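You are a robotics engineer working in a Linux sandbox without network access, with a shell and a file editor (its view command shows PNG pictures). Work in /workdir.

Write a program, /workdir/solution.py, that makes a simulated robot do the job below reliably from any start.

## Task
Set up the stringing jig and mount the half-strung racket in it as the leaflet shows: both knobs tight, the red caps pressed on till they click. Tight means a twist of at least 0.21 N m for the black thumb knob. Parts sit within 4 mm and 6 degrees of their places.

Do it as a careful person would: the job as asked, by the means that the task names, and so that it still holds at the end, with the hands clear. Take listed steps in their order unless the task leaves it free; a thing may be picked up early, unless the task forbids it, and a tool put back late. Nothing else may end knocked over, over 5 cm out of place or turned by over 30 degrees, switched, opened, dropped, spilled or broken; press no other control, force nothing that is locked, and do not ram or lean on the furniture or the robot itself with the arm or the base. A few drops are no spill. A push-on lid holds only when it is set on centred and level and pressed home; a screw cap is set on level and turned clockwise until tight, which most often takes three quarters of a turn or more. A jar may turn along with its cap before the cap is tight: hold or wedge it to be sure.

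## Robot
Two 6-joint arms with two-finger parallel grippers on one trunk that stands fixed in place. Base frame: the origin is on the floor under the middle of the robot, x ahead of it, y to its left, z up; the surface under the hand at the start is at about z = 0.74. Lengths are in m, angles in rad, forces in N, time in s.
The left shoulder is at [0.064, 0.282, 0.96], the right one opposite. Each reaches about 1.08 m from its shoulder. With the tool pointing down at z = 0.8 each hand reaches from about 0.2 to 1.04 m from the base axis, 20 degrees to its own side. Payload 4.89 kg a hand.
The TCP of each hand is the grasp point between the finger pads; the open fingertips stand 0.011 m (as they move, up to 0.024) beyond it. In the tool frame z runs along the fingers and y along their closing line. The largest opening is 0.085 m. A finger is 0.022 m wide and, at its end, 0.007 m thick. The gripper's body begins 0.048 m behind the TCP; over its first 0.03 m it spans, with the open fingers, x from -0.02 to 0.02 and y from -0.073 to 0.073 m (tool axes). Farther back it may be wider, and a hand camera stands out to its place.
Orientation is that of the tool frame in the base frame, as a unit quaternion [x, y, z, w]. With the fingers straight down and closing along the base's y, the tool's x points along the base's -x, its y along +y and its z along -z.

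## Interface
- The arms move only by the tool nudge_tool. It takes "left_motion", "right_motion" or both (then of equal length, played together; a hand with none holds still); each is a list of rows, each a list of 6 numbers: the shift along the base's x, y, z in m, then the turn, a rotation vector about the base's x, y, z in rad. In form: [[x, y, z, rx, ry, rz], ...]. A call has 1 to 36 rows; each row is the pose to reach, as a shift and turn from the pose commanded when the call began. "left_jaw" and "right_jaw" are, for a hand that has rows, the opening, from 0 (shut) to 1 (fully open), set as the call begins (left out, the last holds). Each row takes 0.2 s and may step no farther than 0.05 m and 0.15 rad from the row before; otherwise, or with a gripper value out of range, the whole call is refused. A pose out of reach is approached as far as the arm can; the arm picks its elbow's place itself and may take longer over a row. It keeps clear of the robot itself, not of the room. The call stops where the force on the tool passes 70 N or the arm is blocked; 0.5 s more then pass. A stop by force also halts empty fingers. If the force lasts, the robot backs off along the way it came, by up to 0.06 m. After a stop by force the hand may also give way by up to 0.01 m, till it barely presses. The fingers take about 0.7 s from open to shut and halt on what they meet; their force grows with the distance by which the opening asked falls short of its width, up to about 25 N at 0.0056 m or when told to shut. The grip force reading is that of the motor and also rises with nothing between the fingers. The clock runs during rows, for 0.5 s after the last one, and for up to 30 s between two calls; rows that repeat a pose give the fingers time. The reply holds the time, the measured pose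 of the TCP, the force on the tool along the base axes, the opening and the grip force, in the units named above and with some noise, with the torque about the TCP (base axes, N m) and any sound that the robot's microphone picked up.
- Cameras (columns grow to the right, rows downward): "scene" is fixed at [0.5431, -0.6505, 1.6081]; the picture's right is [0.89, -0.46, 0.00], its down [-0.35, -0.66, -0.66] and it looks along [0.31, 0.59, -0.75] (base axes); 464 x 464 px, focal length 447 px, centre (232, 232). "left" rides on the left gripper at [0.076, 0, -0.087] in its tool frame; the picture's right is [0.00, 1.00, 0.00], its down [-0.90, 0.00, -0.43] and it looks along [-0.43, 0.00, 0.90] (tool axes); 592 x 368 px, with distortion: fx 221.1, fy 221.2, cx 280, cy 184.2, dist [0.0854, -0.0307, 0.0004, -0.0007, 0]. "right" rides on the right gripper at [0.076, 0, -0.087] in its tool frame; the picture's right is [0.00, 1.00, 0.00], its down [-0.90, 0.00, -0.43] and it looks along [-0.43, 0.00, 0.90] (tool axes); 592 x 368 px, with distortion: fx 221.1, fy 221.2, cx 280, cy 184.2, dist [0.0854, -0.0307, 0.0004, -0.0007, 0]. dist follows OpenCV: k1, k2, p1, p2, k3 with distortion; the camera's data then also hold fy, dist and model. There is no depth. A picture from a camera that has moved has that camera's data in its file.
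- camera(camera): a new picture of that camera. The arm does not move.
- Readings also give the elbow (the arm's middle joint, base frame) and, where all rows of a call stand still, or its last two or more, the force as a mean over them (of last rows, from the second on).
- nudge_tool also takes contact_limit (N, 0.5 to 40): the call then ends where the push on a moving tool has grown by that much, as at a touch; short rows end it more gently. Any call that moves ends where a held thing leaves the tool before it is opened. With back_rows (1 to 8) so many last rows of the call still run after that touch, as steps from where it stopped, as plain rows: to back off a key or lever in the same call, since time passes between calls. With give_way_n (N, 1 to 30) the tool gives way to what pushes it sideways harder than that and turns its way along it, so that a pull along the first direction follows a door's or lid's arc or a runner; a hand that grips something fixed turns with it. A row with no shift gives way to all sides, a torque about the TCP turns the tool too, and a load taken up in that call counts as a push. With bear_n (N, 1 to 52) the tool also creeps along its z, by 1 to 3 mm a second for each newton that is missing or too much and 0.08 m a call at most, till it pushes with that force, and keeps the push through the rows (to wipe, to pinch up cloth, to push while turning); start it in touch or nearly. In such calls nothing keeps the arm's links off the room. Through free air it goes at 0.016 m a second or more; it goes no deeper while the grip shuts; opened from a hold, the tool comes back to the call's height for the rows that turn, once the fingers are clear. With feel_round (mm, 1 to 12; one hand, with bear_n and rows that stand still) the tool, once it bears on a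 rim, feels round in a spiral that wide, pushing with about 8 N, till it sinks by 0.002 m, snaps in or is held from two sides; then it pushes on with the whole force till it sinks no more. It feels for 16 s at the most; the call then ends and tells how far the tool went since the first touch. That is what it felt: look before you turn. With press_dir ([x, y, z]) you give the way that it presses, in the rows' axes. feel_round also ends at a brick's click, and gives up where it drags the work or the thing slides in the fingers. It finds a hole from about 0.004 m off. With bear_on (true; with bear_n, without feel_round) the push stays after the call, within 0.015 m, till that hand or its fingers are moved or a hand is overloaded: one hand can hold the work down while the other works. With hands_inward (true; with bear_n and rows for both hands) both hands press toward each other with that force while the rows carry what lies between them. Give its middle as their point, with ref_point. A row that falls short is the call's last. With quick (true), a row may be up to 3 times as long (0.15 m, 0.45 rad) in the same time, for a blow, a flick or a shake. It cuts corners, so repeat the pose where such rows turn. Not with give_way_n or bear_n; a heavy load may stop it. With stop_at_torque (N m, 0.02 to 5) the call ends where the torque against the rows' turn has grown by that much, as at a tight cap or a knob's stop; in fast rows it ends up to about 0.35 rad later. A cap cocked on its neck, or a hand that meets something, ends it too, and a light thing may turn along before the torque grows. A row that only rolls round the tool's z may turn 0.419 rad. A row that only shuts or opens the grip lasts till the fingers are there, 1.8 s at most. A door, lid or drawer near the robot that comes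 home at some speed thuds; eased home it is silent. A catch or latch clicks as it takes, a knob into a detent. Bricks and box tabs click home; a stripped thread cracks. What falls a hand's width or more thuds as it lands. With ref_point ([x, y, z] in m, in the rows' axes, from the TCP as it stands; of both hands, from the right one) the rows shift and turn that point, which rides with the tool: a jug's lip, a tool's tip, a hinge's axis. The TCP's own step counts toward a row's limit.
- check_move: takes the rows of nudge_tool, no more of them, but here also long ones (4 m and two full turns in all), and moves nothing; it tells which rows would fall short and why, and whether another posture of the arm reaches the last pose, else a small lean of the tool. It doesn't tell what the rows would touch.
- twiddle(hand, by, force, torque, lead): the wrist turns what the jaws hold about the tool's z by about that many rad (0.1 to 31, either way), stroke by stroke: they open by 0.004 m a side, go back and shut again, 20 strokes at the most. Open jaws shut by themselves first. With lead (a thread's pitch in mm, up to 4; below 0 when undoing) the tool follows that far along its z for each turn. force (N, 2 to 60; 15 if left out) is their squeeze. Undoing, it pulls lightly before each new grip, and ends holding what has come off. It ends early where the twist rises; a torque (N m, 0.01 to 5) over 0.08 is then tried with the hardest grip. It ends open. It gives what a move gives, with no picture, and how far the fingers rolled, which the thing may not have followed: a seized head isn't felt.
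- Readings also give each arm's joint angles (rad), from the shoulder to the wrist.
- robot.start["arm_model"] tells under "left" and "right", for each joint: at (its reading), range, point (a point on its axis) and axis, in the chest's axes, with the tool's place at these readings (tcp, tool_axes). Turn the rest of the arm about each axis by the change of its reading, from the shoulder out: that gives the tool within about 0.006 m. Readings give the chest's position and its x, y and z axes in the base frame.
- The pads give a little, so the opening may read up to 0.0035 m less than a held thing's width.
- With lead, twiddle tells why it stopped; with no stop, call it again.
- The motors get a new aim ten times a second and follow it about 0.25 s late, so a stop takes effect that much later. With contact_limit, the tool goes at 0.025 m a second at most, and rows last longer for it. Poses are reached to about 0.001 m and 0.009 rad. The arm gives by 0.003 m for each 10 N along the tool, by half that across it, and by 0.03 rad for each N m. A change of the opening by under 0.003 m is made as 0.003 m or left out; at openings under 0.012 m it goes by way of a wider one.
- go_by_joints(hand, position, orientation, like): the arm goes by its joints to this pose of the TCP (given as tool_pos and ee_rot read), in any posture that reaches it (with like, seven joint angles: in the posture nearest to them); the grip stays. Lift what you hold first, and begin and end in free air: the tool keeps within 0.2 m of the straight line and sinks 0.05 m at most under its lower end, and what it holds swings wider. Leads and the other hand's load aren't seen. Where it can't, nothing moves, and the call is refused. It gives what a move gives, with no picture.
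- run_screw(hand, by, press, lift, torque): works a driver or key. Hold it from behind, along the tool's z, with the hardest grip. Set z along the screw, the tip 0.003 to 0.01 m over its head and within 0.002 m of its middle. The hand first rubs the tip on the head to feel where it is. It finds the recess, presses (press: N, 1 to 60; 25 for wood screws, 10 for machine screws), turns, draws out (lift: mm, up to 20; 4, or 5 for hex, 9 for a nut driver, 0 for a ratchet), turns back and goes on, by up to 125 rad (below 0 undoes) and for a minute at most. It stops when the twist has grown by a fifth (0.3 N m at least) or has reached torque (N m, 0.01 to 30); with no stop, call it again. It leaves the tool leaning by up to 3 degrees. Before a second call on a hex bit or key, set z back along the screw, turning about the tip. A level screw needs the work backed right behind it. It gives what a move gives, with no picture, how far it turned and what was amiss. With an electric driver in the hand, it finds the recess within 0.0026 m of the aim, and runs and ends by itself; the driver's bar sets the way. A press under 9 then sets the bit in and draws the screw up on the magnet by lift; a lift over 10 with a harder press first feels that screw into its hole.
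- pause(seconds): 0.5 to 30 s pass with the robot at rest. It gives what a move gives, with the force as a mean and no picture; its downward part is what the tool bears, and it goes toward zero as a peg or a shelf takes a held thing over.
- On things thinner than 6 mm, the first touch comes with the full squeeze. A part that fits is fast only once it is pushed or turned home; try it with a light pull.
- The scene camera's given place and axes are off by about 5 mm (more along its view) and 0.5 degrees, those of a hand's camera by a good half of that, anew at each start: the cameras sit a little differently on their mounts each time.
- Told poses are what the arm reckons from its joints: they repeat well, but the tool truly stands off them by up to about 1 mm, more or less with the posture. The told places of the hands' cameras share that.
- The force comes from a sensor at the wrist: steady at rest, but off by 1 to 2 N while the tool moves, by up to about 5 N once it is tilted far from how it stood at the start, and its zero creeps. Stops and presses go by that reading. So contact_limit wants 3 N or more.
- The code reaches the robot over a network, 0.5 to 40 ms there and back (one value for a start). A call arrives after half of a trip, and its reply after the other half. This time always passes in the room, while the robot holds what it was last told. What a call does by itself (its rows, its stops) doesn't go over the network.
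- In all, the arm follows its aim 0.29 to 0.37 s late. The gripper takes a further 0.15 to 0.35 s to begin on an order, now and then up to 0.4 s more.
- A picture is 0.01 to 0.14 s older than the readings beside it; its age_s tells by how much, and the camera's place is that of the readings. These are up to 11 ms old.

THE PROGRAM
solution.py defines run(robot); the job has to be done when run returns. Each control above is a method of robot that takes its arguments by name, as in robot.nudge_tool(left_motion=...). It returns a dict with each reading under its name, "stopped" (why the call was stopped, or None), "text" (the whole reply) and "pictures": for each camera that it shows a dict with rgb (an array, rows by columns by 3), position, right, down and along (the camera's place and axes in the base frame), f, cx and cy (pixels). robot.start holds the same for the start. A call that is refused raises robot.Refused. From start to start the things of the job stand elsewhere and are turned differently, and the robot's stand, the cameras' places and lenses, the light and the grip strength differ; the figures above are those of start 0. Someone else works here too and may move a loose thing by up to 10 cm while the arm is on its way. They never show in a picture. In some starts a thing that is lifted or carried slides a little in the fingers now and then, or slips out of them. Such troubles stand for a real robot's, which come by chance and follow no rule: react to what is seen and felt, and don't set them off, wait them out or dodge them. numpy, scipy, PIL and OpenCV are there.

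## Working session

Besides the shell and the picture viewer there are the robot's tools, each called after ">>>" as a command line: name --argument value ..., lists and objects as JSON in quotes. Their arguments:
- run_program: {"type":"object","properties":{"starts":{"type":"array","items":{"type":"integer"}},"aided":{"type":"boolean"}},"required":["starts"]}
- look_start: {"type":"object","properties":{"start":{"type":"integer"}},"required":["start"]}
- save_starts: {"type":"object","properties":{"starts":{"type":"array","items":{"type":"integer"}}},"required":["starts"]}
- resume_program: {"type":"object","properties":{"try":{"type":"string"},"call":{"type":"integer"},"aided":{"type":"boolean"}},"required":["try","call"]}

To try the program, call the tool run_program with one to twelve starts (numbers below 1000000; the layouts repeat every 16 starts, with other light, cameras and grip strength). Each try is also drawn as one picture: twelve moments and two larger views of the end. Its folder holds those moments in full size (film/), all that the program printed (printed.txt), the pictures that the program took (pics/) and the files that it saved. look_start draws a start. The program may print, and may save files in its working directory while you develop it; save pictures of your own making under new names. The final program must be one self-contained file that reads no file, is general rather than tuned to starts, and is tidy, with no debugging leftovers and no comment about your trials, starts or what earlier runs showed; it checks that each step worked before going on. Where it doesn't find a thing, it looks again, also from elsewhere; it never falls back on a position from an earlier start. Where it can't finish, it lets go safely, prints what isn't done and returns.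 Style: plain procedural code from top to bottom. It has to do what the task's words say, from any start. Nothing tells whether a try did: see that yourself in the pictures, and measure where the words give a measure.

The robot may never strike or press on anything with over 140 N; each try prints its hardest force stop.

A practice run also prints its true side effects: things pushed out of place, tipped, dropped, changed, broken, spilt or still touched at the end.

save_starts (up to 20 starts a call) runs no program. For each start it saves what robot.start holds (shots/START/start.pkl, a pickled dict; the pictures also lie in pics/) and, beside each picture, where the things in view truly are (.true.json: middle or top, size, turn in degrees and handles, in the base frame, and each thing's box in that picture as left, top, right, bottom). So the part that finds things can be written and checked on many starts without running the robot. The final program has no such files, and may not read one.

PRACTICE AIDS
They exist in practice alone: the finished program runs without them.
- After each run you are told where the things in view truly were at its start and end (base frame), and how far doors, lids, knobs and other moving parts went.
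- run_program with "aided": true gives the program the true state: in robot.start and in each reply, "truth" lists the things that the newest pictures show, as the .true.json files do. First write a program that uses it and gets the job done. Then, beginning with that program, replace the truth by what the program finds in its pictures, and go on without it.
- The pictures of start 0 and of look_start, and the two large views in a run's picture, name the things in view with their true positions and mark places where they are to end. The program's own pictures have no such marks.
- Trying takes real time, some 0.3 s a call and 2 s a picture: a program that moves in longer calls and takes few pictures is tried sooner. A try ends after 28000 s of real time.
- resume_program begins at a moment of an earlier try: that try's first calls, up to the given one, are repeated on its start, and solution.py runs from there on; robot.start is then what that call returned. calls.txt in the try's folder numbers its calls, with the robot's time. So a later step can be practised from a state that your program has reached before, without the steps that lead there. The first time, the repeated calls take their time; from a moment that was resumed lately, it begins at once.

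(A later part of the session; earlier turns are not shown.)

View /workdir/v/a.png

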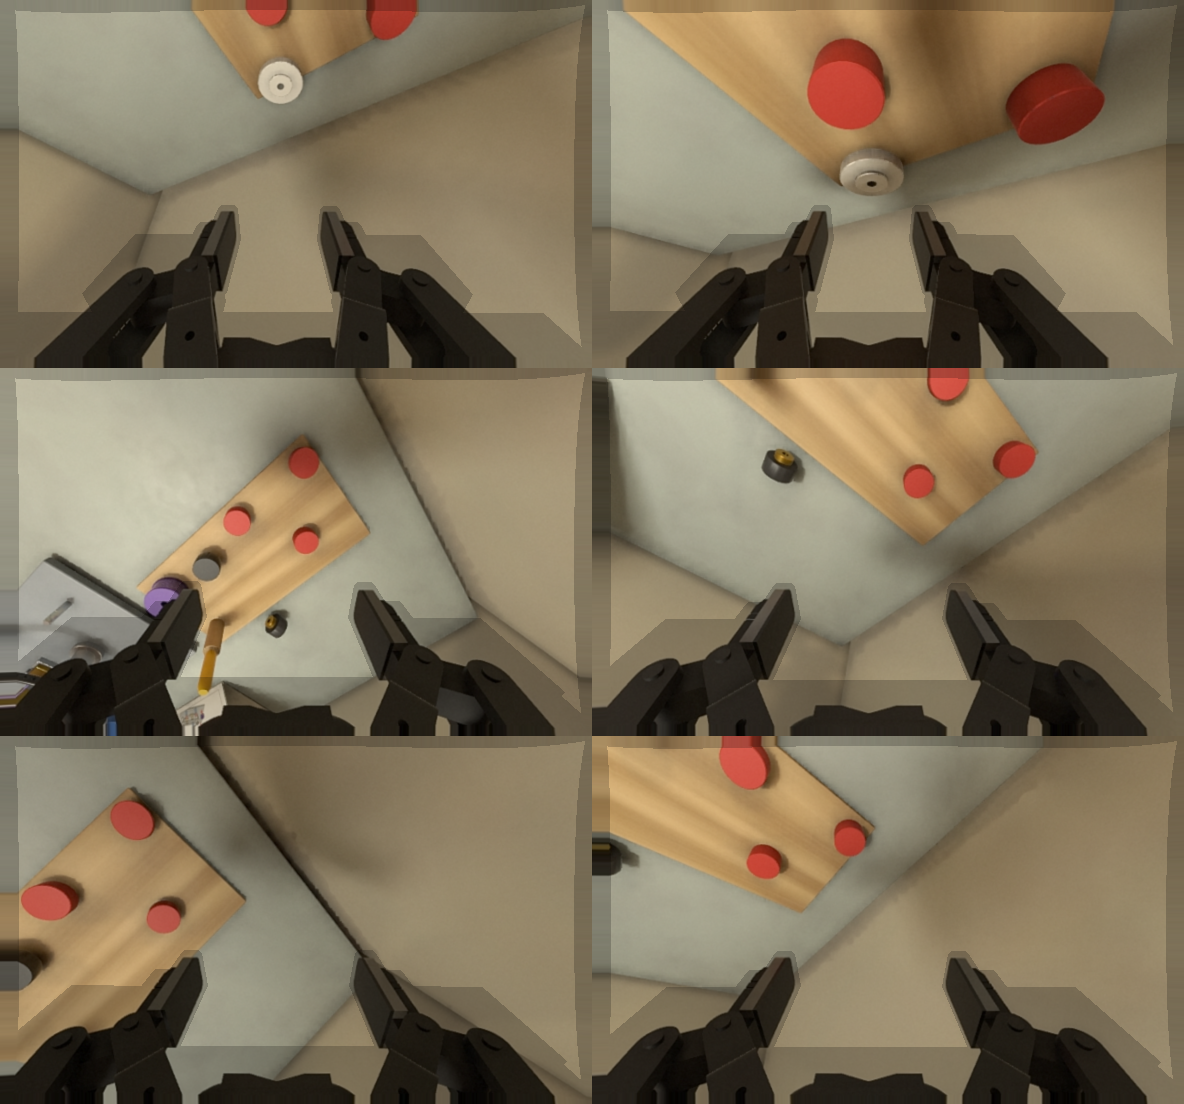

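```bash
cd /workdir && ls && wc -l src/* && cat t21.py && cat off.py
```

```text
build.py
col0.py
crop.py
ed.py
g1.py
geo0.py
lg.sh
lib0.py
m1.py
m2.py
m3.py
meas0.py
mont.py
off.py
pics
pm.py
runs
shots
solution.py
src
start0
t1.py
t10.py
t11.py
t12.py
t13.py
t14.py
t15.py
t16.py
t17.py
t18.py
t19.py
t2.py
t20.py
t21.py
t3.py
t4.py
t5.py
t6.py
t7.py
t8.py
t9.py
v
  232 src/a_model.py
  311 src/b_vision.py
  279 src/c_find.py
  289 src/d_plan.py
  200 src/e_move.py
  412 src/f_job.py
   72 src/vis0.py
  140 src/z_dev.py
 1935 total
from off import *
import re
r=sys.argv[1]
L=open(rd(r,0)+'/log.txt').read()
im=None
for m in re.finditer(r'PICK (.*?) at .*?to (.*?)\n(.*?) picked.*?#(\d+) snap',L,re.S):
    kind=m.group(1);n=int(m.group(4))
    d=pickle.load(open(rd(r,0)+'/s%04d.pkl'%n,'rb'));restore(d['state']);h=d['args'][0]
    if not HELD[h]: continue
    p0=np.array([float(x) for x in re.findall(r'-> \[(.*?)\]',m.group(3))[-1].split()])
    n0=int(re.findall(r'#(\d+) snap',m.group(3))[-1]);R0=pickle.load(open(rd(r,0)+'/s%04d.pkl'%n0,'rb'))['args'][3]
    ROBOT['reply']={h+'_tool_pos':p0,h+'_ee_rot':Rotation.from_matrix(R0).as_quat()}
    p1,R1=d['args'][2:4];p1=p1+UP*(TABLE+0.02-lowest(carried(h,p1,R1)))
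    got=[]
    follow=lambda h,poses,*a,**k:got.extend(poses)
    t0=time.time();carry(h,p1,R1)
    print(HELD[h]['kind'],h,'%.1fs'%(time.time()-t0),' '.join('%.0f'%(1000*(lowest(carried(h,*p))-TABLE)) for p in got))
    if im is None:
        H=height_maps(THINGS)[0];im=cv2.cvtColor(np.clip((H-0.69)*1200,0,255).astype(np.uint8),cv2.COLOR_GRAY2BGR)
    P=np.array([((p[0][:2]-MAP_CORNER)/CELL)[::-1] for p in got]).astype(np.int32)
    cv2.polylines(im,[P],False,tuple(int(c) for c in np.random.randint(60,255,3)),2)
cv2.imwrite('v/a.png',im[200:900,150:1500][::-1,::-1])
import os;os.environ['OPENBLAS_NUM_THREADS']='1'
import pickle,sys,time,glob
exec(''.join(open('src/%s.py'%n).read() for n in('a_model','b_vision','c_find','d_plan','e_move','f_job')))
np.set_printoptions(precision=4,suppress=True,linewidth=170)
NAMES={'cap':'red','spool':'purple','awl':'yellow','side post':'blue side','shaft rest':'green','clamp':'brass','disc':'white','knob':'black','end post':'silver','racket':'half','jig':'stringing'}
def restore(s):
    fat = lambda t: t and dict(t, shape=t.get('shape') or SHAPES[t['kind']])
    THINGS[:] = [fat(t) for t in s['things']]
    HELD.update({h: fat(t) for h, t in s['held'].items()})
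    MOUNT.update(s['mount']); CAST.update(s['cast']); ROOM.update(s['room'])
def rd(run,n): 
    return glob.glob('runs/%s_start%s'%tuple(run.split(':')))[0]
def shot(run,n,state=True):
    d=pickle.load(open(rd(run,n)+'/s%04d.pkl'%n,'rb'))
    if state: restore(d['state'])
    s=make_shot(*d['args']);s.update(truth=d['truth'],name=n,tool=d['args'][2:4],width=d['args'][4],state=d['state'])
    return s
def snaps(run): return [int(f[-8:-4]) for f in sorted(glob.glob(rd(run,0)+'/s????.pkl'))]
def draw(s,things,sc=2,gamma=0.8):
    im=cv2.resize(np.clip(255*(s['image'][:,:,::-1]/255)**gamma*np.where(s['free'],1,0.8)[...,None],0,255).astype(np.uint8),None,fx=sc,fy=sc,interpolation=cv2.INTER_CUBIC)
    for t in things:
        P,_=outline(t,viewpoint(s)[0]);P=P[unhidden(s,P,[o for o in things if o is not t])]
        for u,v in project(s,P): cv2.circle(im,(int((u+.5)*sc),int((v+.5)*sc)),1 if sc>3 else 0,(0,255,0),-1)
    return im
def crop(s,point,things=(),half=40,sc=5,gamma=0.7):
    im=draw(s,things,sc,gamma);u,v=(project(s,np.array(point,float))*sc).astype(int);h=half*sc
    im=cv2.copyMakeBorder(im,h,h,h,h,0);u=np.clip(u,0,im.shape[1]-2*h);v=np.clip(v,0,im.shape[0]-2*h)
    im=im[v:v+2*h,u:u+2*h].copy();cv2.putText(im,str(s['name']),(3,14),0,0.5,(255,255,0));return im
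def tile(ims,cols,out='v/a.png'):
    h=max(i.shape[0] for i in ims);w=max(i.shape[1] for i in ims)
    M=np.zeros((h*((len(ims)+cols-1)//cols),w*cols,3),np.uint8)
    for k,i in enumerate(ims):M[k//cols*h:k//cols*h+i.shape[0],k%cols*w:k%cols*w+i.shape[1]]=i
    cv2.imwrite(out,M)
def true(s,kind,near):
    c=[x for x in s['truth'] or [] if x['name'].startswith(NAMES[kind])]
    x=min(c,key=lambda x:np.linalg.norm(x['centre']-np.array(near))) if c else None
    return x if x and np.linalg.norm(x['centre']-np.array(near))<0.03 else None
def loadof(s):
    h=s['hand'];p,R=s['tool'];return carried(h,p,R)
```

```bash
cd /workdir && cat src/a_model.py
```

```text
"""Set up the stringing jig and mount the racket in it, in the order of the leaflet.

Every thing is a dict with a kind, a position (the middle of its foot) and a rotation. Things are
found by fitting the edges of their shapes to the pictures of the hand cameras. Each grip is
planned against these shapes, and each step is checked by touch and by a new picture.
"""
import functools
import itertools

import cv2
import numpy as np
from scipy import ndimage
from scipy.spatial.transform import Rotation

# ---------------------------------------------------------------- shapes

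TABLE = 0.74
BOARD = 0.008
PLATE = 0.016
WIDEST = 0.085
UP = np.array([0.0, 0.0, 1.0])
LEVEL = np.eye(3)


def turn(vector):
    return Rotation.from_rotvec(vector).as_matrix()


def yaw(degrees):
    return turn([0, 0, np.radians(degrees)])


def pitch(degrees):
    return turn([0, np.radians(degrees), 0])


def unit(vector):
    return vector / np.linalg.norm(vector, axis=-1, keepdims=True)


def angle_between(a, b):
    return np.degrees(np.arccos(np.clip(unit(a) @ unit(b), -1, 1)))


def cylinder(colour, radius, z0, z1, x=0.0, y=0.0):
    return True, colour, (x - radius, y - radius, z0), (x + radius, y + radius, z1)


def block(colour, xs, ys, zs):
    return False, colour, (min(xs), min(ys), min(zs)), (max(xs), max(ys), max(zs))


def hole(radius, z, x=0.0, y=0.0):
    return cylinder("hole", radius, z - 0.0003, z + 0.0003, x, y)


def spaced(a, b, gap):
    """Points about gap apart between a and b, and the vectors from one to the next."""
    a, b = np.array(a, float), np.array(b, float)
    count = max(1, round(np.linalg.norm(b - a) / gap))
    return a + np.outer((np.arange(count) + 0.5) / count, b - a), np.tile((b - a) / count, (count, 1))


def ring(middle, radius, gap):
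    count = max(8, round(2 * np.pi * radius / gap))
    angles = np.arange(count) * 2 * np.pi / count
    spokes = radius * np.column_stack([np.cos(angles), np.sin(angles), 0 * angles])
    return middle + spokes, np.cross(UP, spokes) * 2 * np.pi / count


def make_shape(solids, gap=0.0025):
    """Upright cylinders and blocks, with their edges and with the corners of each."""
    lines, corners = [], []
    for is_round, colour, low, high in solids:
        if is_round:
            ends = [np.array([(low[0] + high[0]) / 2, (low[1] + high[1]) / 2, z]) for z in (low[2], high[2])]
            rims = [ring(end, (high[0] - low[0]) / 2, gap) for end in ends]
            lines += rims
            corners.append(np.vstack([rim[0] for rim in rims]))
        else:
            points = np.array([(x, y, z) for x, _, _ in (low, high) for _, y, _ in (low, high)
                               for _, _, z in (low, high)])
            lines += [spaced(points[i], points[i + k], gap) for i in range(8) for k in (1, 2, 4) if not i & k]
            corners.append(points)
    low, high = (np.array([solid[k] for solid in solids]) for k in (2, 3))
    return dict(round=np.array([solid[0] for solid in solids]), colours=np.array([solid[1] for solid in solids]),
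                low=low, high=high, corners=corners, gap=gap, middle=(low.min(0) + high.max(0)) / 2,
                radius=np.linalg.norm(high.max(0) - low.min(0)) / 2,
                points=np.vstack([line[0] for line in lines]), steps=np.vstack([line[1] for line in lines]))


RODS = [(0.0, -0.111), (0.0, 0.111)]
SIDE_PINS = [(0.0921, 0.075), (0.0921, -0.0713), (-0.0921, 0.075), (-0.0921, -0.0713)]
BRACKETS = [(-0.022, 0.035), (0.022, -0.035)]
REST_PIN = (0.0, -0.285)
SPOOL_PIN = (-0.062, 0.172)
AWL_HOLDER = (0.062, 0.172)


def jig_solids():
    solids = [block("any", (-0.1115, 0.1115), (-0.149, 0.2085), (0, PLATE)),
              block("any", (-0.0177, 0.0177), (-0.3024, -0.149), (0, PLATE)),
              block("any", (-0.107, -0.0886), (-0.05, 0.05), (PLATE - 0.001, PLATE + 0.0001)),
              cylinder("any", 0.0036, PLATE, 0.048, *SPOOL_PIN),
              cylinder("any", 0.0078, PLATE, 0.066, *AWL_HOLDER), hole(0.0025, 0.066, *AWL_HOLDER)]
    solids += [cylinder("any", 0.0027, PLATE, 0.105, *rod) for rod in RODS]
    solids += [cylinder("any", 0.0036, PLATE, 0.036, *pin) for pin in SIDE_PINS + [REST_PIN]]
    for x, y in BRACKETS:
        for end in (-1, 1):
            solids.append(block("any", (x - 0.0165, x + 0.0165), (y + end * 0.0225, y + end * 0.0255), (PLATE, 0.022)))
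            solids += [block("any", (x + side * 0.0135, x + side * 0.0165), (y + end * 0.0082, y + end * 0.0225),
                             (PLATE, 0.022)) for side in (-1, 1)]
    return solids


def racket_shape():
    """The racket has its z along the shaft, from the middle of the head, and its x across the strings."""
    angles = np.linspace(0, 2 * np.pi, 160, endpoint=False)
    power = np.where(np.sin(angles) > 0, 2.35, 2.1)
    spokes = (abs(np.cos(angles)) ** power + abs(np.sin(angles)) ** power) ** (-1 / power)
    frame = spokes[:, None] * np.column_stack([0 * angles, 0.0965 * np.cos(angles), 0.124 * np.sin(angles)])
    shape = make_shape([cylinder("orange", 0.0133, -0.5413, -0.375), cylinder("orange", 0.0068, -0.375, -0.3318),
                        cylinder("any", 0.0035, -0.3318, -0.127),
                        block("any", (-0.0005, 0.0005), (-0.031, 0.031), (-0.12, 0.12))]
                       + [block("any", *zip(point - [0.004, 0.003, 0.003], point + [0.004, 0.003, 0.003]))
                          for point in frame[::2]])
    bands = [ring(UP * z, 0.0133, 0.002) for z in (-0.5413, -0.5108, -0.4682)] + [ring(UP * -0.3318, 0.0068, 0.002)]
    points, steps = (np.vstack(column) for column in zip(*bands))
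    return dict(shape, points=points, steps=steps, frame=frame, gap=0.004)


SHAPES = {
    "jig": make_shape(jig_solids(), 0.004),
    "racket": racket_shape(),
    "end post": make_shape([cylinder("metal", 0.0198, 0, 0.008), cylinder("metal", 0.0128, 0.008, 0.045),
                            cylinder("metal", 0.0198, 0.045, 0.055), cylinder("metal", 0.0053, 0.055, 0.065),
                            hole(0.0033, 0), hole(0.0033, 0.065)]),
    "side post": make_shape([cylinder("blue", 0.0137, 0, 0.055), cylinder("metal", 0.0049, 0.055, 0.0742),
                             cylinder("metal", 0.0024, 0.0742, 0.079), hole(0.0045, 0)]),
    "shaft rest": make_shape([cylinder("green", 0.0118, 0, 0.05), cylinder("black", 0.0148, 0.05, 0.056),
                              hole(0.0045, 0)]),
    "clamp": make_shape([block("brass", (-0.0128, 0.0128), (-0.0218, 0.0218), (0, 0.012)),
                         cylinder("brass", 0.0048, 0.012, 0.03),
                         block("brass", (-0.0068, 0.0068), (-0.0148, 0.0148), (0.03, 0.054)),
                         block("any", (-0.002, 0.002), (-0.0138, 0.0138), (0.054, 0.058))]),
    "disc": make_shape([cylinder("white", 0.0209, 0, 0.0083), cylinder("white", 0.0102, 0.0083, 0.0115),
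                        hole(0.003, 0), hole(0.003, 0.0115)]),
    "knob": make_shape([cylinder("brass", 0.0085, 0.001, 0.0072), cylinder("black", 0.0156, 0.0072, 0.024),
                        hole(0.003, 0.001)]),
    "cap": make_shape([cylinder("red", 0.0148, 0, 0.0174), hole(0.005, 0)]),
    "awl": make_shape([cylinder("any", 0.0011, 0, 0.046), cylinder("yellow", 0.0042, 0.046, 0.0515),
                       cylinder("yellow", 0.0072, 0.0515, 0.093), cylinder("yellow", 0.0047, 0.093, 0.098)]),
    "awl stand": make_shape([cylinder("any", 0.0108, 0, 0.0495)]),
    "leaflet": make_shape([block("any", (0, 0.001), (-0.21, 0.21), (0, 0.297))], 0.006),
    "spool": make_shape([cylinder("purple", 0.0237, 0, 0.0256), hole(0.0045, 0), hole(0.0044, 0.0256)]),
}

# For each kind of loose part: how many there are, the colour to look for, and the score of a fit beyond doubt.
PARTS = {"cap": (4, "red", 0.58), "spool": (1, "purple", 0.52), "side post": (4, "blue", 0.42),
         "shaft rest": (1, "green", 0.48), "clamp": (2, "brass", 0.42), "awl": (1, "yellow", 0.42),
         "disc": (2, "white", 0.45), "knob": (2, "black", 0.5), "end post": (2, "metal", 0.48)}


def make_thing(kind, pos, rot=LEVEL, shape=None):
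    return dict(kind=kind, shape=shape or SHAPES[kind], pos=np.array(pos, float), rot=rot)


def to_base(thing, points):
    return points @ thing["rot"].T + thing["pos"]


def to_own(thing, points):
    return (points - thing["pos"]) @ thing["rot"]


def middle_of(thing):
    return to_base(thing, thing["shape"]["middle"])


def lowest(thing):
    return to_base(thing, np.vstack(thing["shape"]["corners"]))[:, 2].min()


def highest(thing):
    return to_base(thing, np.vstack(thing["shape"]["corners"]))[:, 2].max()


def lean(thing):
    return angle_between(thing["rot"][:, 2], UP)


def first_hits(shape, eye, rays, shrink=0.0):
    """For rays from the eye: where each first meets the shape (in ray lengths), and which solid that is."""
    low, high = (shape["low"] + shrink - eye).T[..., None], (shape["high"] - shrink - eye).T[..., None]
    rays = np.where(abs(rays) < 1e-9, 1e-9, rays).T.copy()[:, None]
    a, b = low / rays, high / rays
    enter, leave = np.minimum(a, b).max(0), np.maximum(a, b).min(0)
    (x, y, _), (radius, _, _) = (low + high)[:, shape["round"]] / 2, (high - low)[:, shape["round"]] / 2
    square = rays[0] ** 2 + rays[1] ** 2
    along = (rays[0] * x + rays[1] * y) / square
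    half = np.sqrt(np.maximum(along ** 2 - (x * x + y * y - radius ** 2) / square, 0))
    enter[shape["round"]] = np.maximum(enter[shape["round"]], along - half)
    leave[shape["round"]] = np.minimum(leave[shape["round"]], along + half)
    enter[(leave <= enter) | (enter <= 0)] = np.inf
    return enter.min(0), enter.argmin(0)


def distances(shape, points):
    """Distance of each point from the shape, below zero inside it."""
    over = abs(points[:, None] - (shape["low"] + shape["high"]) / 2)
    over[:, shape["round"], 0] = np.hypot(over[:, shape["round"], 0], over[:, shape["round"], 1])
    over[:, shape["round"], 1] = -1
    over -= (shape["high"] - shape["low"]) / 2
    return (np.linalg.norm(np.maximum(over, 0), axis=2) + np.minimum(over.max(2), 0)).min(1)


def fingertip(width):
    """How far the fingertips stand beyond the TCP at this opening."""
    return np.sqrt(0.0575 ** 2 - (width / 2 - 0.0057) ** 2) - 0.0328


def finger_solids(width):
    tip, inner = fingertip(width), width / 2
    links = [(0.011, inner, inner + 0.0075, tip - 0.0375, tip),
             (0.011, inner + 0.007, inner + 0.0145, tip - 0.045, tip - 0.016),
             (0.0195, inner + 0.002, inner + 0.033, tip - 0.062, tip - 0.036),
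             (0.02, 0, min(0.073, inner + 0.052), -0.095, -0.048)]
    return [block("any", (-x, x), (side * y0, side * y1), (z0, z1)) for x, y0, y1, z0, z1 in links for side in (-1, 1)]


HAND_BODY = [cylinder("any", 0.043, -0.3, -0.07), block("any", (0.04, 0.1), (-0.02, 0.02), (-0.125, -0.075)),
             block("any", (-0.065, -0.03), (-0.025, 0.025), (-0.14, -0.075))]
```

```bash
cd /workdir && cat src/e_move.py
```

```text
# ---------------------------------------------------------------- moving and looking

HOME = {"left": np.array([0.42, 0.36, 1.06]), "right": np.array([0.42, -0.36, 1.06])}
ROBOT = dict(controls=None, reply=None, clicks=0, searches=0, reseats=0)
# What each hand holds, as a thing in the frame of its tool.
HELD = {"left": None, "right": None}
# Everything known on the table.
THINGS = []


def call(control, **arguments):
    """Use a control of the robot and count the clicks heard meanwhile. Gives why it stopped, if it did."""
    try:
        ROBOT["reply"] = getattr(ROBOT["controls"], control)(**arguments)
    except ROBOT["controls"].Refused:
        return "refused"
    heard = "".join(line for line in ROBOT["reply"]["text"].splitlines() if line.startswith("heard"))
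    ROBOT["clicks"] += "snap" in heard or "click" in heard
    return ROBOT["reply"]["stopped"]


def tool(hand):
    reply = ROBOT["reply"]
    return np.array(reply[hand + "_tool_pos"]), Rotation.from_quat(reply[hand + "_ee_rot"]).as_matrix()


def height(hand):
    return tool(hand)[0][2]


def opening(hand):
    return ROBOT["reply"][hand + "_width"]


def all_but(*left_out):
    return [thing for thing in THINGS if not any(thing is other for other in left_out)]


def forget(*things):
    THINGS[:] = all_but(*things)


def of_kind(kind):
    return [thing for thing in THINGS if thing["kind"] == kind]


def carried(hand, pos, rot):
    """Where the held thing is when the tool is at this pose."""
    return dict(HELD[hand], pos=pos + rot @ HELD[hand]["pos"], rot=rot @ HELD[hand]["rot"])


def note_held(hand, thing):
    pos, rot = tool(hand)
    HELD[hand] = dict(thing, pos=(thing["pos"] - pos) @ rot, rot=rot.T @ thing["rot"])


def rotation_vector(rot):
    return Rotation.from_matrix(rot).as_rotvec()


def jaw(hand, width):
    return {hand + "_jaw": float(np.clip(width / WIDEST, 0, 1))}


def follow(hand, poses, step=0.046, rest=2, **options):
    """Take the tool through these poses and let it settle. Tells whether it got there without a stop."""
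    path = [tool(hand)]
    for pos, rot in poses:
        shift, swing = pos - path[-1][0], rotation_vector(rot @ path[-1][1].T)
        count = int(max(np.linalg.norm(shift) / step, np.linalg.norm(swing) / 0.135)) + 1
        path += [(pos - k / count * shift, turn(-k / count * swing) @ rot) for k in range(count)][::-1]
    path = path[1:]
    while path:
        pos, rot = tool(hand)
        swings = [rotation_vector(r @ rot.T) for _, r in path[:33]]
        count = next((k for k, swing in enumerate(swings) if np.linalg.norm(swing) > 2), len(swings))
        rows = [np.r_[p - pos, swing] for (p, _), swing in zip(path[:count], swings)]
        if not rows or np.linalg.norm(rows[0][:3]) > 0.06:
            return False
        if np.linalg.norm(rows[0][:3]) > 0.048 or np.linalg.norm(rows[0][3:]) > 0.145:
            rows.insert(0, rows[0] / 2)
        path = path[count:]
        options[hand + "_motion"] = np.array(rows + rows[-1:] * (0 if path else rest)).tolist()
        if call("nudge_tool", **options):
            return False
    return np.linalg.norm(tool(hand)[0] - poses[-1][0]) < 0.005


def stand_still(hand, rows, **options):
    return call("nudge_tool", **{hand + "_motion": [[0.0] * 6] * rows}, **options)


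def lower(hand, level, limit, step=0.004):
    """Go straight down to this level, or till the tool bears on something with this force."""
    pos, rot = tool(hand)
    return follow(hand, [(np.r_[pos[:2], level], rot)], step, 1, contact_limit=limit)


def raised(hand, pos, rot):
    """The pose straight above this one at which the hand and its load pass over everything."""
    bottom = min((pos + 0.03 * rot[:, 2])[2] - 0.04 * np.linalg.norm(rot[2, :2]), (BODY_SKIN @ rot.T + pos)[:, 2].min())
    if HELD[hand]:
        bottom = min(bottom, lowest(carried(hand, pos, rot)))
    return pos + UP * max(0, TRAVEL - bottom), rot


def rise(hand):
    pos, rot = tool(hand)
    if raised(hand, pos, rot)[0][2] < pos[2] + 0.003:
        return True
    first = pos + 0.03 * way_out(rot)
    return follow(hand, [(first, rot), raised(hand, first, rot)], 0.02, 1)


def route(hand, corners, rot, step, angle):
    """Poses along the corners, at most a step and an angle apart, on which the tool turns from how it is to rot."""
    corners, start_rot = np.array(corners), tool(hand)[1]
    marks = np.r_[0, np.cumsum(np.linalg.norm(np.diff(corners, axis=0), axis=1) + 1e-6)]
    rolls = roll_of(hand, corners[0], start_rot), roll_of(hand, corners[-1], rot)
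    swing = np.hypot(rolls[1] - rolls[0], np.radians(angle_between(start_rot[:, 2], rot[:, 2])) * 1.5)
    poses = []
    for share in np.linspace(0, 1, int(max(marks[-1] / step, swing / angle)) + 2):
        point = np.array([np.interp(share * marks[-1], marks, axis) for axis in corners.T])
        fingers = unit(start_rot[:, 2] + share * (rot - start_rot)[:, 2])
        poses.append((point, with_roll(hand, point, fingers, np.interp(share, (0, 1), rolls))))
    return poses


def travel(hand, pos, rot, **options):
    """Take the empty hand straight up, then across to the pose above this one. The other hand makes room first."""
    if np.linalg.norm(pos - HOME[hand]) > 0.01:
        go_home(HANDS[hand == "left"])
    if not rise(hand) and not rise(hand):
        return False
    poses = route(hand, [tool(hand)[0], raised(hand, pos, rot)[0]], rot, 0.044, 0.115)
    return follow(hand, [raised(hand, *pose) for pose in poses[1:]], **options)


def skimming(hand, poses, points, heights):
    """The poses, each only as high as it takes for the arm and these points of the tool to clear the heights."""
    floors = []
    for pos, rot in poses:
        cloud = np.vstack([points @ rot.T + pos, arm_skin(hand, pos, rot)])
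        floors.append(min(pos[2] + (heights_under(heights, cloud) - cloud[:, 2]).max(), raised(hand, pos, rot)[0][2]))
    floors[0] = max(floors[0], poses[0][0][2])
    apart = abs(np.subtract.outer(*[np.arange(len(poses))] * 2))
    levels = (floors - 0.008 * np.maximum(apart - 1, 0)).max(1)
    return [(np.r_[pos[:2], level], rot) for (pos, rot), level in zip(poses, levels)]


def hazard(hand, poses):
    """How much harm a fall on this way could do. A way beyond the arm's reach comes last."""
    places, rots = (np.array(column) for column in zip(*poses))
    risks = (places[:, 2] - TABLE) * (1 + 4 * edge_risk(places))
    return risks.sum() + risks[0] * (places[0, 2] - height(hand)) / 0.02 + 99 * (stretch(hand, places, rots) > REACH).sum()


def carry(hand, pos, rot):
    """Take the load to just above this pose, on a way that is low and keeps off the table's edges."""
    held, start, maps = HELD[hand], tool(hand)[0], height_maps(THINGS)
    heights = np.maximum(np.maximum(maps[0], TABLE) + 0.012, maps[-1]) + 0.004
    box = block("any", *zip(held["shape"]["low"].min(0), held["shape"]["high"].max(0)))
    points = np.vstack([to_base(held, skin([box], 0.008)), finger_skin(held["width"])])
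    detours = [[]] + [[spot] for middle in (start, (start + pos) / 2) for spot in ring(middle, 0.08, 1)[0]]
    ways = [skimming(hand, route(hand, [start, *detour, pos], rot, 0.01, 0.055), points, heights) for detour in detours]
    way = min(ways, key=functools.partial(hazard, hand))
    return follow(hand, way[:1] + way[:-1:2] + way[-1:], 0.026)


def go_home(hand):
    if np.linalg.norm(tool(hand)[0] - HOME[hand]) > 0.01:
        travel(hand, HOME[hand], DOWN)


def snap(hand):
    return make_shot(hand, ROBOT["controls"].camera(camera=hand)["pictures"][hand], *tool(hand), opening(hand))


def look(hand, point, spin, distance=0.18):
    """A picture of the point, with the camera turned by spin (degrees) about it. The tool leans as little as it must."""
    maps, points = height_maps(THINGS), np.vstack([finger_skin(WIDEST), BODY_SKIN])
    rots = np.array([yaw(way) @ pitch(tip) @ yaw(spin + extra - way) @ DOWN for extra in (0, 40, -40)
                     for tip in range(0, 50, 6) for way in range(0, 360, 20)])
    places = point - distance * rots[:, :, 2]
    places[:, 2] = np.maximum(places[:, 2], TRAVEL + 0.045)
    spans = stretch(hand, places, rots)
    for k in np.argsort(np.arange(len(rots)) // 18 + spans):
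        if spans[k] < REACH - 0.004 and crowding(maps, points @ rots[k].T + places[k]) == 0:
            return [snap(hand)] if travel(hand, places[k], rots[k], **jaw(hand, WIDEST)) else []
    return []


def look_round(hand, centre, views):
    return [shot for x, y, spin in views for shot in look(hand, np.r_[centre[:2] + [x, y], TABLE], spin)]


def nearer_hand(point):
    return min(HANDS, key=lambda hand: np.linalg.norm(point - SHOULDER[hand]))
```

```bash
cd /workdir && cat src/b_vision.py
```

```text
# ---------------------------------------------------------------- pictures

# Hue range (degrees, of log red/green against log blue/green) and range of saturation.
HUES = {"blue": (88, 150, 0.2, 9), "purple": (45, 85, 0.3, 9), "red": (-28, 15, 0.5, 9),
        "green": (-168, -98, 0.15, 9), "brass": (-92, -63, 0.45, 9), "yellow": (-88, -66, 0.9, 9),
        "orange": (-66, -35, 0.9, 9), "wood": (-65, -35, 0.2, 0.85)}
GREYS = ("metal", "white", "black")

# How each hand camera really sits on its mount: a shift and a turn, in the camera's axes.
MOUNT = {"left": np.zeros(6), "right": np.zeros(6)}
# The tint that each hand camera gives to the bare table.
CAST = {"left": np.zeros(2), "right": np.zeros(2)}


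def ramp(values, start, end):
    return np.clip((values - start) / (end - start), 0, 1)


def make_shot(hand, picture, tool_pos, tool_rot, width):
    """A picture without lens distortion, and the mask of what the fingers leave free."""
    lens = np.array([[picture["f"], 0, picture["cx"]], [0, picture.get("fy", picture["f"]), picture["cy"]], [0, 0, 1]])
    size = picture["rgb"].shape[1::-1]
    maps = cv2.initUndistortRectifyMap(lens, np.array(picture.get("dist", [0] * 5), float), None, lens, size,
                                       cv2.CV_32FC1)
    image = cv2.remap(picture["rgb"].astype(np.float32), *maps, cv2.INTER_CUBIC, borderMode=cv2.BORDER_REPLICATE)
    axes = Rotation.from_matrix(np.column_stack([picture[key] for key in ("right", "down", "along")])).as_matrix()
    shot = dict(hand=hand, lens=lens, pos=np.array(picture["position"]), axes=axes,
                image=cv2.GaussianBlur(np.maximum(image, 0), (0, 0), 0.5))
    free = (maps[0] > 2) & (maps[0] < size[0] - 3) & (maps[1] > 2) & (maps[1] < size[1] - 3)
    fingers = make_thing("fingers", tool_pos, tool_rot, make_shape(finger_solids(width), 1))
    free &= ~ndimage.binary_dilation(covered(shot, [fingers]), iterations=3)
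    free[[0, -1]] = free[:, [0, -1]] = False
    shot["free"] = free
    return shot


def viewpoint(shot):
    mount = MOUNT[shot["hand"]]
    return shot["pos"] + shot["axes"] @ mount[:3], shot["axes"] @ turn(mount[3:])


def to_rays(shot, points):
    eye, axes = viewpoint(shot)
    return (points - eye) @ axes @ shot["lens"].T


def project(shot, points):
    rays = to_rays(shot, points)
    return np.clip(rays[..., :2] / np.maximum(rays[..., 2:], 0.001), -5000, 5000)


def sample(image, pixels):
    flat = pixels.astype(np.float32).reshape(len(pixels), -1, 2)
    values = cv2.remap(image.astype(np.float32, copy=False), flat[..., 0], flat[..., 1], cv2.INTER_LINEAR)
    return values.reshape(pixels.shape[:-1] + image.shape[2:])


def pixel_index(shot, pixels):
    rows, columns = shot["free"].shape
    return (np.clip(pixels[..., 1] + 0.5, 0, rows - 1).astype(np.int32) * columns
            + np.clip(pixels[..., 0] + 0.5, 0, columns - 1).astype(np.int32))


def in_view(shot, points):
    return shot["free"].ravel()[pixel_index(shot, project(shot, points))]


def shows(shot, point):
    return in_view(shot, point) and np.linalg.norm(shot["pos"] - point) < 0.42


def covered(shot, things):
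    """Mask of the pixels that these things take up."""
    mask = np.zeros(shot["image"].shape[:2], np.uint8)
    for thing in things:
        for corners in thing["shape"]["corners"]:
            pixels = project(shot, to_base(thing, corners))
            cv2.fillConvexPoly(mask, cv2.convexHull(np.round(pixels).astype(np.int32)), 1)
    return mask > 0


def tint_map(shot):
    logs = np.log(cv2.GaussianBlur(shot["image"], (0, 0), 0.6) + 6)
    return logs[..., [0, 2]] - logs[..., [1]] - CAST[shot["hand"]], logs.mean(2)


def colour_map(shot, name):
    """How well each pixel suits the named colour, from 0 to 1."""
    if "colours" not in shot:
        tint, light = tint_map(shot)
        hue, strength = np.degrees(np.arctan2(tint[..., 1], tint[..., 0])), np.linalg.norm(tint, axis=2)
        maps = {key: ramp(hue, first - 3, first + 3) * ramp(hue, last + 3, last - 3)
                * ramp(strength, 0.7 * least, 1.2 * least) * (strength < most)
                for key, (first, last, least, most) in HUES.items()}
        maps["hole"] = ramp(cv2.medianBlur(light, 3) - cv2.dilate(light, np.ones((13, 13))), -0.1, -0.4)
        around = ndimage.median_filter(np.where(shot["free"], light, np.median(light[shot["free"]]))[::8, ::8], 13)
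        light -= cv2.resize(around, light.shape[::-1])
        maps["black"] = ramp(strength, 0.4, 0.25) * ramp(light, -0.1, -0.3)
        maps["white"] = ramp(strength, 0.3, 0.2) * ramp(light, -0.05, 0.12)
        maps["metal"] = ramp(strength, 0.65, 0.45) * (1 - maps["blue"]) * (1 - maps["green"])
        shot["colours"] = {key: (255 * value).astype(np.uint8) for key, value in maps.items()}
    return shot["colours"][name] / np.float32(255)


def edge_maps(shot):
    """How strong an edge each pixel is, from 0 to 1, for eight directions of its normal."""
    if "edges" not in shot:
        image = cv2.GaussianBlur(shot["image"], (0, 0), 0.6)
        down, right = np.gradient(image, axis=(0, 1))
        slopes = np.array([np.linalg.norm(right * np.cos(a) + down * np.sin(a), axis=2)
                           for a in np.arange(8) * np.pi / 8], np.float32)
        slopes = (slopes - np.roll(slopes, 4, axis=0)) / (image.mean(2) + 40)
        shot["edges"] = (255 * np.sqrt(ramp(slopes, 0.012, 0.1))).astype(np.uint8)
    return shot["edges"] / np.float32(255)


def outline(thing, eye):
    """Points on the edges of a thing that can be seen from the eye, and the steps along these edges."""
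    shape, eye = thing["shape"], to_own(thing, eye)
    lines = [(shape["points"], shape["steps"])]
    for low, high in zip(shape["low"][shape["round"]], shape["high"][shape["round"]]):
        (x, y, _), radius = (low + high) / 2, (high[0] - low[0]) / 2
        away = np.hypot(eye[0] - x, eye[1] - y)
        if away > radius and high[2] - low[2] > 0.002:
            for angle in np.arctan2(eye[1] - y, eye[0] - x) + np.arccos(radius / away) * np.array([-1, 1]):
                flank = (x + radius * np.cos(angle), y + radius * np.sin(angle))
                lines.append(spaced((*flank, low[2]), (*flank, high[2]), shape["gap"]))
    points, steps = np.vstack([line[0] for line in lines]), np.vstack([line[1] for line in lines])
    seen = first_hits(shape, eye, points - eye, 0.0002)[0] > 1
    points, steps = points[seen], steps[seen]
    if "frame" in shape:
        along = (np.roll(shape["frame"], -1, 0) - np.roll(shape["frame"], 1, 0)) / 2
        side = unit(np.cross(along, shape["frame"] - eye)) * [0.005, 0.003, 0.003]
        points = np.vstack([points, shape["frame"] + side, shape["frame"] - side])
        steps = np.vstack([steps, along, along])
    return to_base(thing, points), steps @ thing["rot"].T


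def patches(thing, eye):
    """Points all over the thing as the eye sees it and round about it, with the colour of each ("" off it)."""
    shape, eye = thing["shape"], to_own(thing, eye)
    across = np.linalg.svd([shape["middle"] - eye])[2][1:]
    ticks = np.linspace(-1, 1, 25) * (shape["radius"] + 0.004)
    rays = shape["middle"] - eye + np.stack(np.meshgrid(ticks, ticks), -1).reshape(-1, 2) @ across
    depth, solid = first_hits(shape, eye, rays)
    on = np.isfinite(depth)
    beside = ndimage.binary_dilation(on.reshape(25, 25), iterations=2).ravel()
    points = eye + rays * np.where(on, depth - 0.005, 1)[:, None]
    return to_base(thing, points[beside]), np.where(on, shape["colours"][solid], "")[beside]


def unhidden(shot, points, others):
    """Which points are in the picture with neither the fingers nor other things before them."""
    eye = viewpoint(shot)[0]
    seen = in_view(shot, points)
    rays = unit(points - eye)
    for other in others:
        close = seen & (np.linalg.norm(np.cross(rays, middle_of(other) - eye), axis=1) < other["shape"]["radius"])
        if close.any():
            seen[close] = first_hits(other["shape"], to_own(other, eye), (points[close] - eye) @ other["rot"],
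                                     0.0002)[0] > 0.99
    return seen


def match_edges(thing, shot, others, reach):
    """Pair the thing's edges with the picture's. Gives the points, how each moves its edge (pixels per
    metre), how far the picture's edge lies off (pixels), how clear that is, and the length it stands for."""
    eye, axes = viewpoint(shot)
    points, steps = outline(thing, eye)
    seen = unhidden(shot, points, others)
    points, steps = points[seen], steps[seen]
    if not len(points):
        return points, points, np.zeros(0), np.zeros(0), np.zeros(0)
    pixels = project(shot, points)
    along = project(shot, points + steps / 2) - project(shot, points - steps / 2) + 1e-9
    length, along = np.linalg.norm(along, axis=1), unit(along)
    normal = along[:, ::-1] * [-1, 1]
    ticks = np.arange(-reach - 1, reach + 1.01, 0.5)
    strips = sample(shot["image"], pixels[:, None, None] + ticks[:, None, None] * normal[:, None, None]
                    + np.array([[-1], [0], [1]]) * along[:, None, None])
    profile = strips.mean(2)
    slope = np.linalg.norm(profile[:, 2:] - profile[:, :-2], axis=2)
    skew = np.linalg.norm(strips[:, 1:-1, 2] - strips[:, 1:-1, 0], axis=2) / 2
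    clear = np.maximum((slope - skew) / (profile[:, 1:-1].mean(2) + 40), 0)[:, 1:-1]
    clear *= (slope[:, 1:-1] >= slope[:, :-2]) & (slope[:, 1:-1] > slope[:, 2:])
    rows, best = np.arange(len(points)), np.argmax(np.sqrt(clear) * np.exp(-0.8 * (ticks[2:-2] / reach) ** 2), 1)
    before, peak, after = (slope[rows, best + k] for k in range(3))
    offset = ticks[best + 2] + np.clip(0.25 * (before - after) / np.minimum(before - 2 * peak + after, -1e-6), -1, 1)
    pull = np.column_stack([normal, -(normal * pixels).sum(1)]) @ shot["lens"] @ axes.T / to_rays(shot, points)[:, 2:]
    return points, pull, offset, ramp(clear[rows, best], 0.01, 0.07), np.minimum(length, 4) / 4


def robust_step(jacobian, offset, weight, stiffness, drift, scale):
    """One least-squares step that gives little heed to edges far off; a spring holds the unknowns back."""
    step = np.zeros(len(drift))
    for _ in range(6):
        heed = weight / (1 + ((offset - jacobian @ step) / scale) ** 2) ** 2
        step = np.linalg.solve(jacobian.T @ (jacobian * heed[:, None]) + stiffness,
                               jacobian.T @ (heed * offset) - stiffness @ drift)
    return step


def fit(thing, shots, others, play, axes=LEVEL, reaches=(4, 3, 2, 1.5, 1.5), pivot=None):
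    """The thing, moved onto its edges in the pictures. play is how far it may be off: three shifts (m)
    and three turns about the pivot (degrees), along the axes."""
    thing = dict(thing)
    pivot = thing["shape"]["middle"] if pivot is None else to_own(thing, pivot)
    frame = np.kron(np.eye(2), axes)
    stiffness = frame @ np.diag(np.maximum(np.r_[play[:3], np.radians(play[3:])], 1e-6) ** -2) @ frame.T
    drift = np.zeros(6)
    for reach in reaches:
        centre = to_base(thing, pivot)
        matches = [match_edges(thing, shot, others, reach) for shot in shots]
        points, pull, offset, clear, length = (np.concatenate(column) for column in zip(*matches))
        jacobian = np.hstack([pull, np.cross(points - centre, pull)])
        step = robust_step(jacobian, offset, clear ** 2 * length, stiffness, drift, reach / 3)
        drift += step
        thing["rot"] = turn(step[3:]) @ thing["rot"]
        thing["pos"] = centre + step[:3] - thing["rot"] @ pivot
    return thing


def edge_likeness(thing, shots, others):
    """How well the pictures bear out the thing's edges (0 to 1), and how many whole views that rests on."""
    hits, total, views = 0.0, 1e-6, 0.0
    for shot in shots:
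        _, _, offset, clear, length = match_edges(thing, shot, others, 2)
        hits += (clear * length * np.exp(-(offset / 1.1) ** 2)).sum()
        total += length.sum()
        views += len(offset) / max(1, len(outline(thing, viewpoint(shot)[0])[0]))
    return hits / total, views


def likeness(thing, shots, others):
    """From 0 to 1, how well the pictures bear out the thing at its pose: its edges and a loose part's colours."""
    score, views = edge_likeness(thing, shots, others)
    if thing["kind"] not in PARTS:
        return score
    on, off = [], []
    for shot in shots:
        points, colours = patches(thing, viewpoint(shot)[0])
        seen = unhidden(shot, points, others)
        index, colours = pixel_index(shot, project(shot, points[seen])), colours[seen]
        for name in set(colours) - {"any", "hole"}:
            (on if name else off).extend(colour_map(shot, name or PARTS[thing["kind"]][1]).ravel()[index[colours == name]])
    spill = 0 if thing["kind"] == "end post" else np.mean(off or [0])
    heed = 0.7 if PARTS[thing["kind"]][1] in GREYS else 0.45
    return score * np.mean(on or [0]) ** heed * (1 - 0.5 * spill) * min(1, 0.4 + 0.4 * views)


def scan(guesses, shifts, shots, known, blur):
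    """Try each guess at each shift. Gives them at their best shifts, the best first. Known things are left out."""
    kind = guesses[0]["kind"]
    scores, views = np.zeros((len(guesses), len(shifts))), np.ones((len(guesses), 1))
    for shot in shots:
        eye = viewpoint(shot)[0]
        free = shot["free"] & ~ndimage.binary_erosion(covered(shot, known))
        edges = [(cv2.dilate(layer, np.ones((blur, blur))) - 0.3) * free for layer in edge_maps(shot)]
        tints = {name: (colour_map(shot, name) - 0.5) * free
                 for name in set(guesses[0]["shape"]["colours"]) - {"any"} if kind in PARTS}
        moves = to_rays(shot, eye + shifts).T.astype(np.float32, order="C")[:, None]

        def total(layer, rays, weights):
            if not len(rays):
                return 0
            x, y, z = rays.T.astype(np.float32)[..., None] + moves
            z = np.maximum(z, 0.001)
            return weights.astype(np.float32) @ cv2.remap(layer, x / z, y / z, cv2.INTER_NEAREST)

        for guess, score, count in zip(guesses, scores, views):
            if kind in PARTS and not shows(shot, middle_of(guess)):
                continue
            count += 1
            points, steps = outline(guess, eye)
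            along, rays = project(shot, points + steps) - project(shot, points), to_rays(shot, points)
            normal = np.round(np.arctan2(along[:, 0], -along[:, 1]) * 8 / np.pi) % 8
            length = np.clip(np.linalg.norm(along, axis=1), 0.01, 4)
            for k in range(8):
                score += total(edges[k], rays[normal == k], length[normal == k] / length.sum())
            if tints:
                points, colours = patches(guess, eye)
                rays, off = to_rays(shot, points), colours == ""
                weights = np.where(off, -0.3 / off.sum(), 0.6 / (~off).sum())
                for name, layer in tints.items():
                    chosen = (colours == name) | off & (name == PARTS[kind][1] != "metal")
                    score += total(layer, rays[chosen], weights[chosen])
    order = np.argsort(-(scores / views).max(1))
    return [dict(guesses[k], pos=guesses[k]["pos"] + shifts[scores[k].argmax()]) for k in order]


def shift_grid(reach_x, reach_y, step, heights=(0.0,)):
    xs, ys = (np.arange(-round(reach / step), round(reach / step) + 1) * step for reach in (reach_x, reach_y))
    return np.stack(np.meshgrid(xs, ys, heights), -1).reshape(-1, 3)


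GRID = np.stack(np.meshgrid(np.arange(0.54, 1.16, 0.004), np.arange(-0.7, 0.84, 0.004), indexing="ij"), -1)


def top_view(shots, layers, height, known=()):
    """The mean of one layer per picture, laid out on GRID at this height, and how many pictures see each cell."""
    points = np.dstack([GRID, np.full(GRID.shape[:2], height)])
    total, count = np.zeros(GRID.shape[:2]), np.zeros(GRID.shape[:2])
    for shot, layer in zip(shots, layers):
        pixels, eye = project(shot, points), viewpoint(shot)[0]
        steep = ramp(-unit(points - eye)[..., 2], 0.45, 0.7)
        seen = sample(shot["free"] & ~covered(shot, known), pixels) * steep
        total += sample(layer, pixels) * seen
        count += seen
    return total / np.maximum(count, 0.5), count
```

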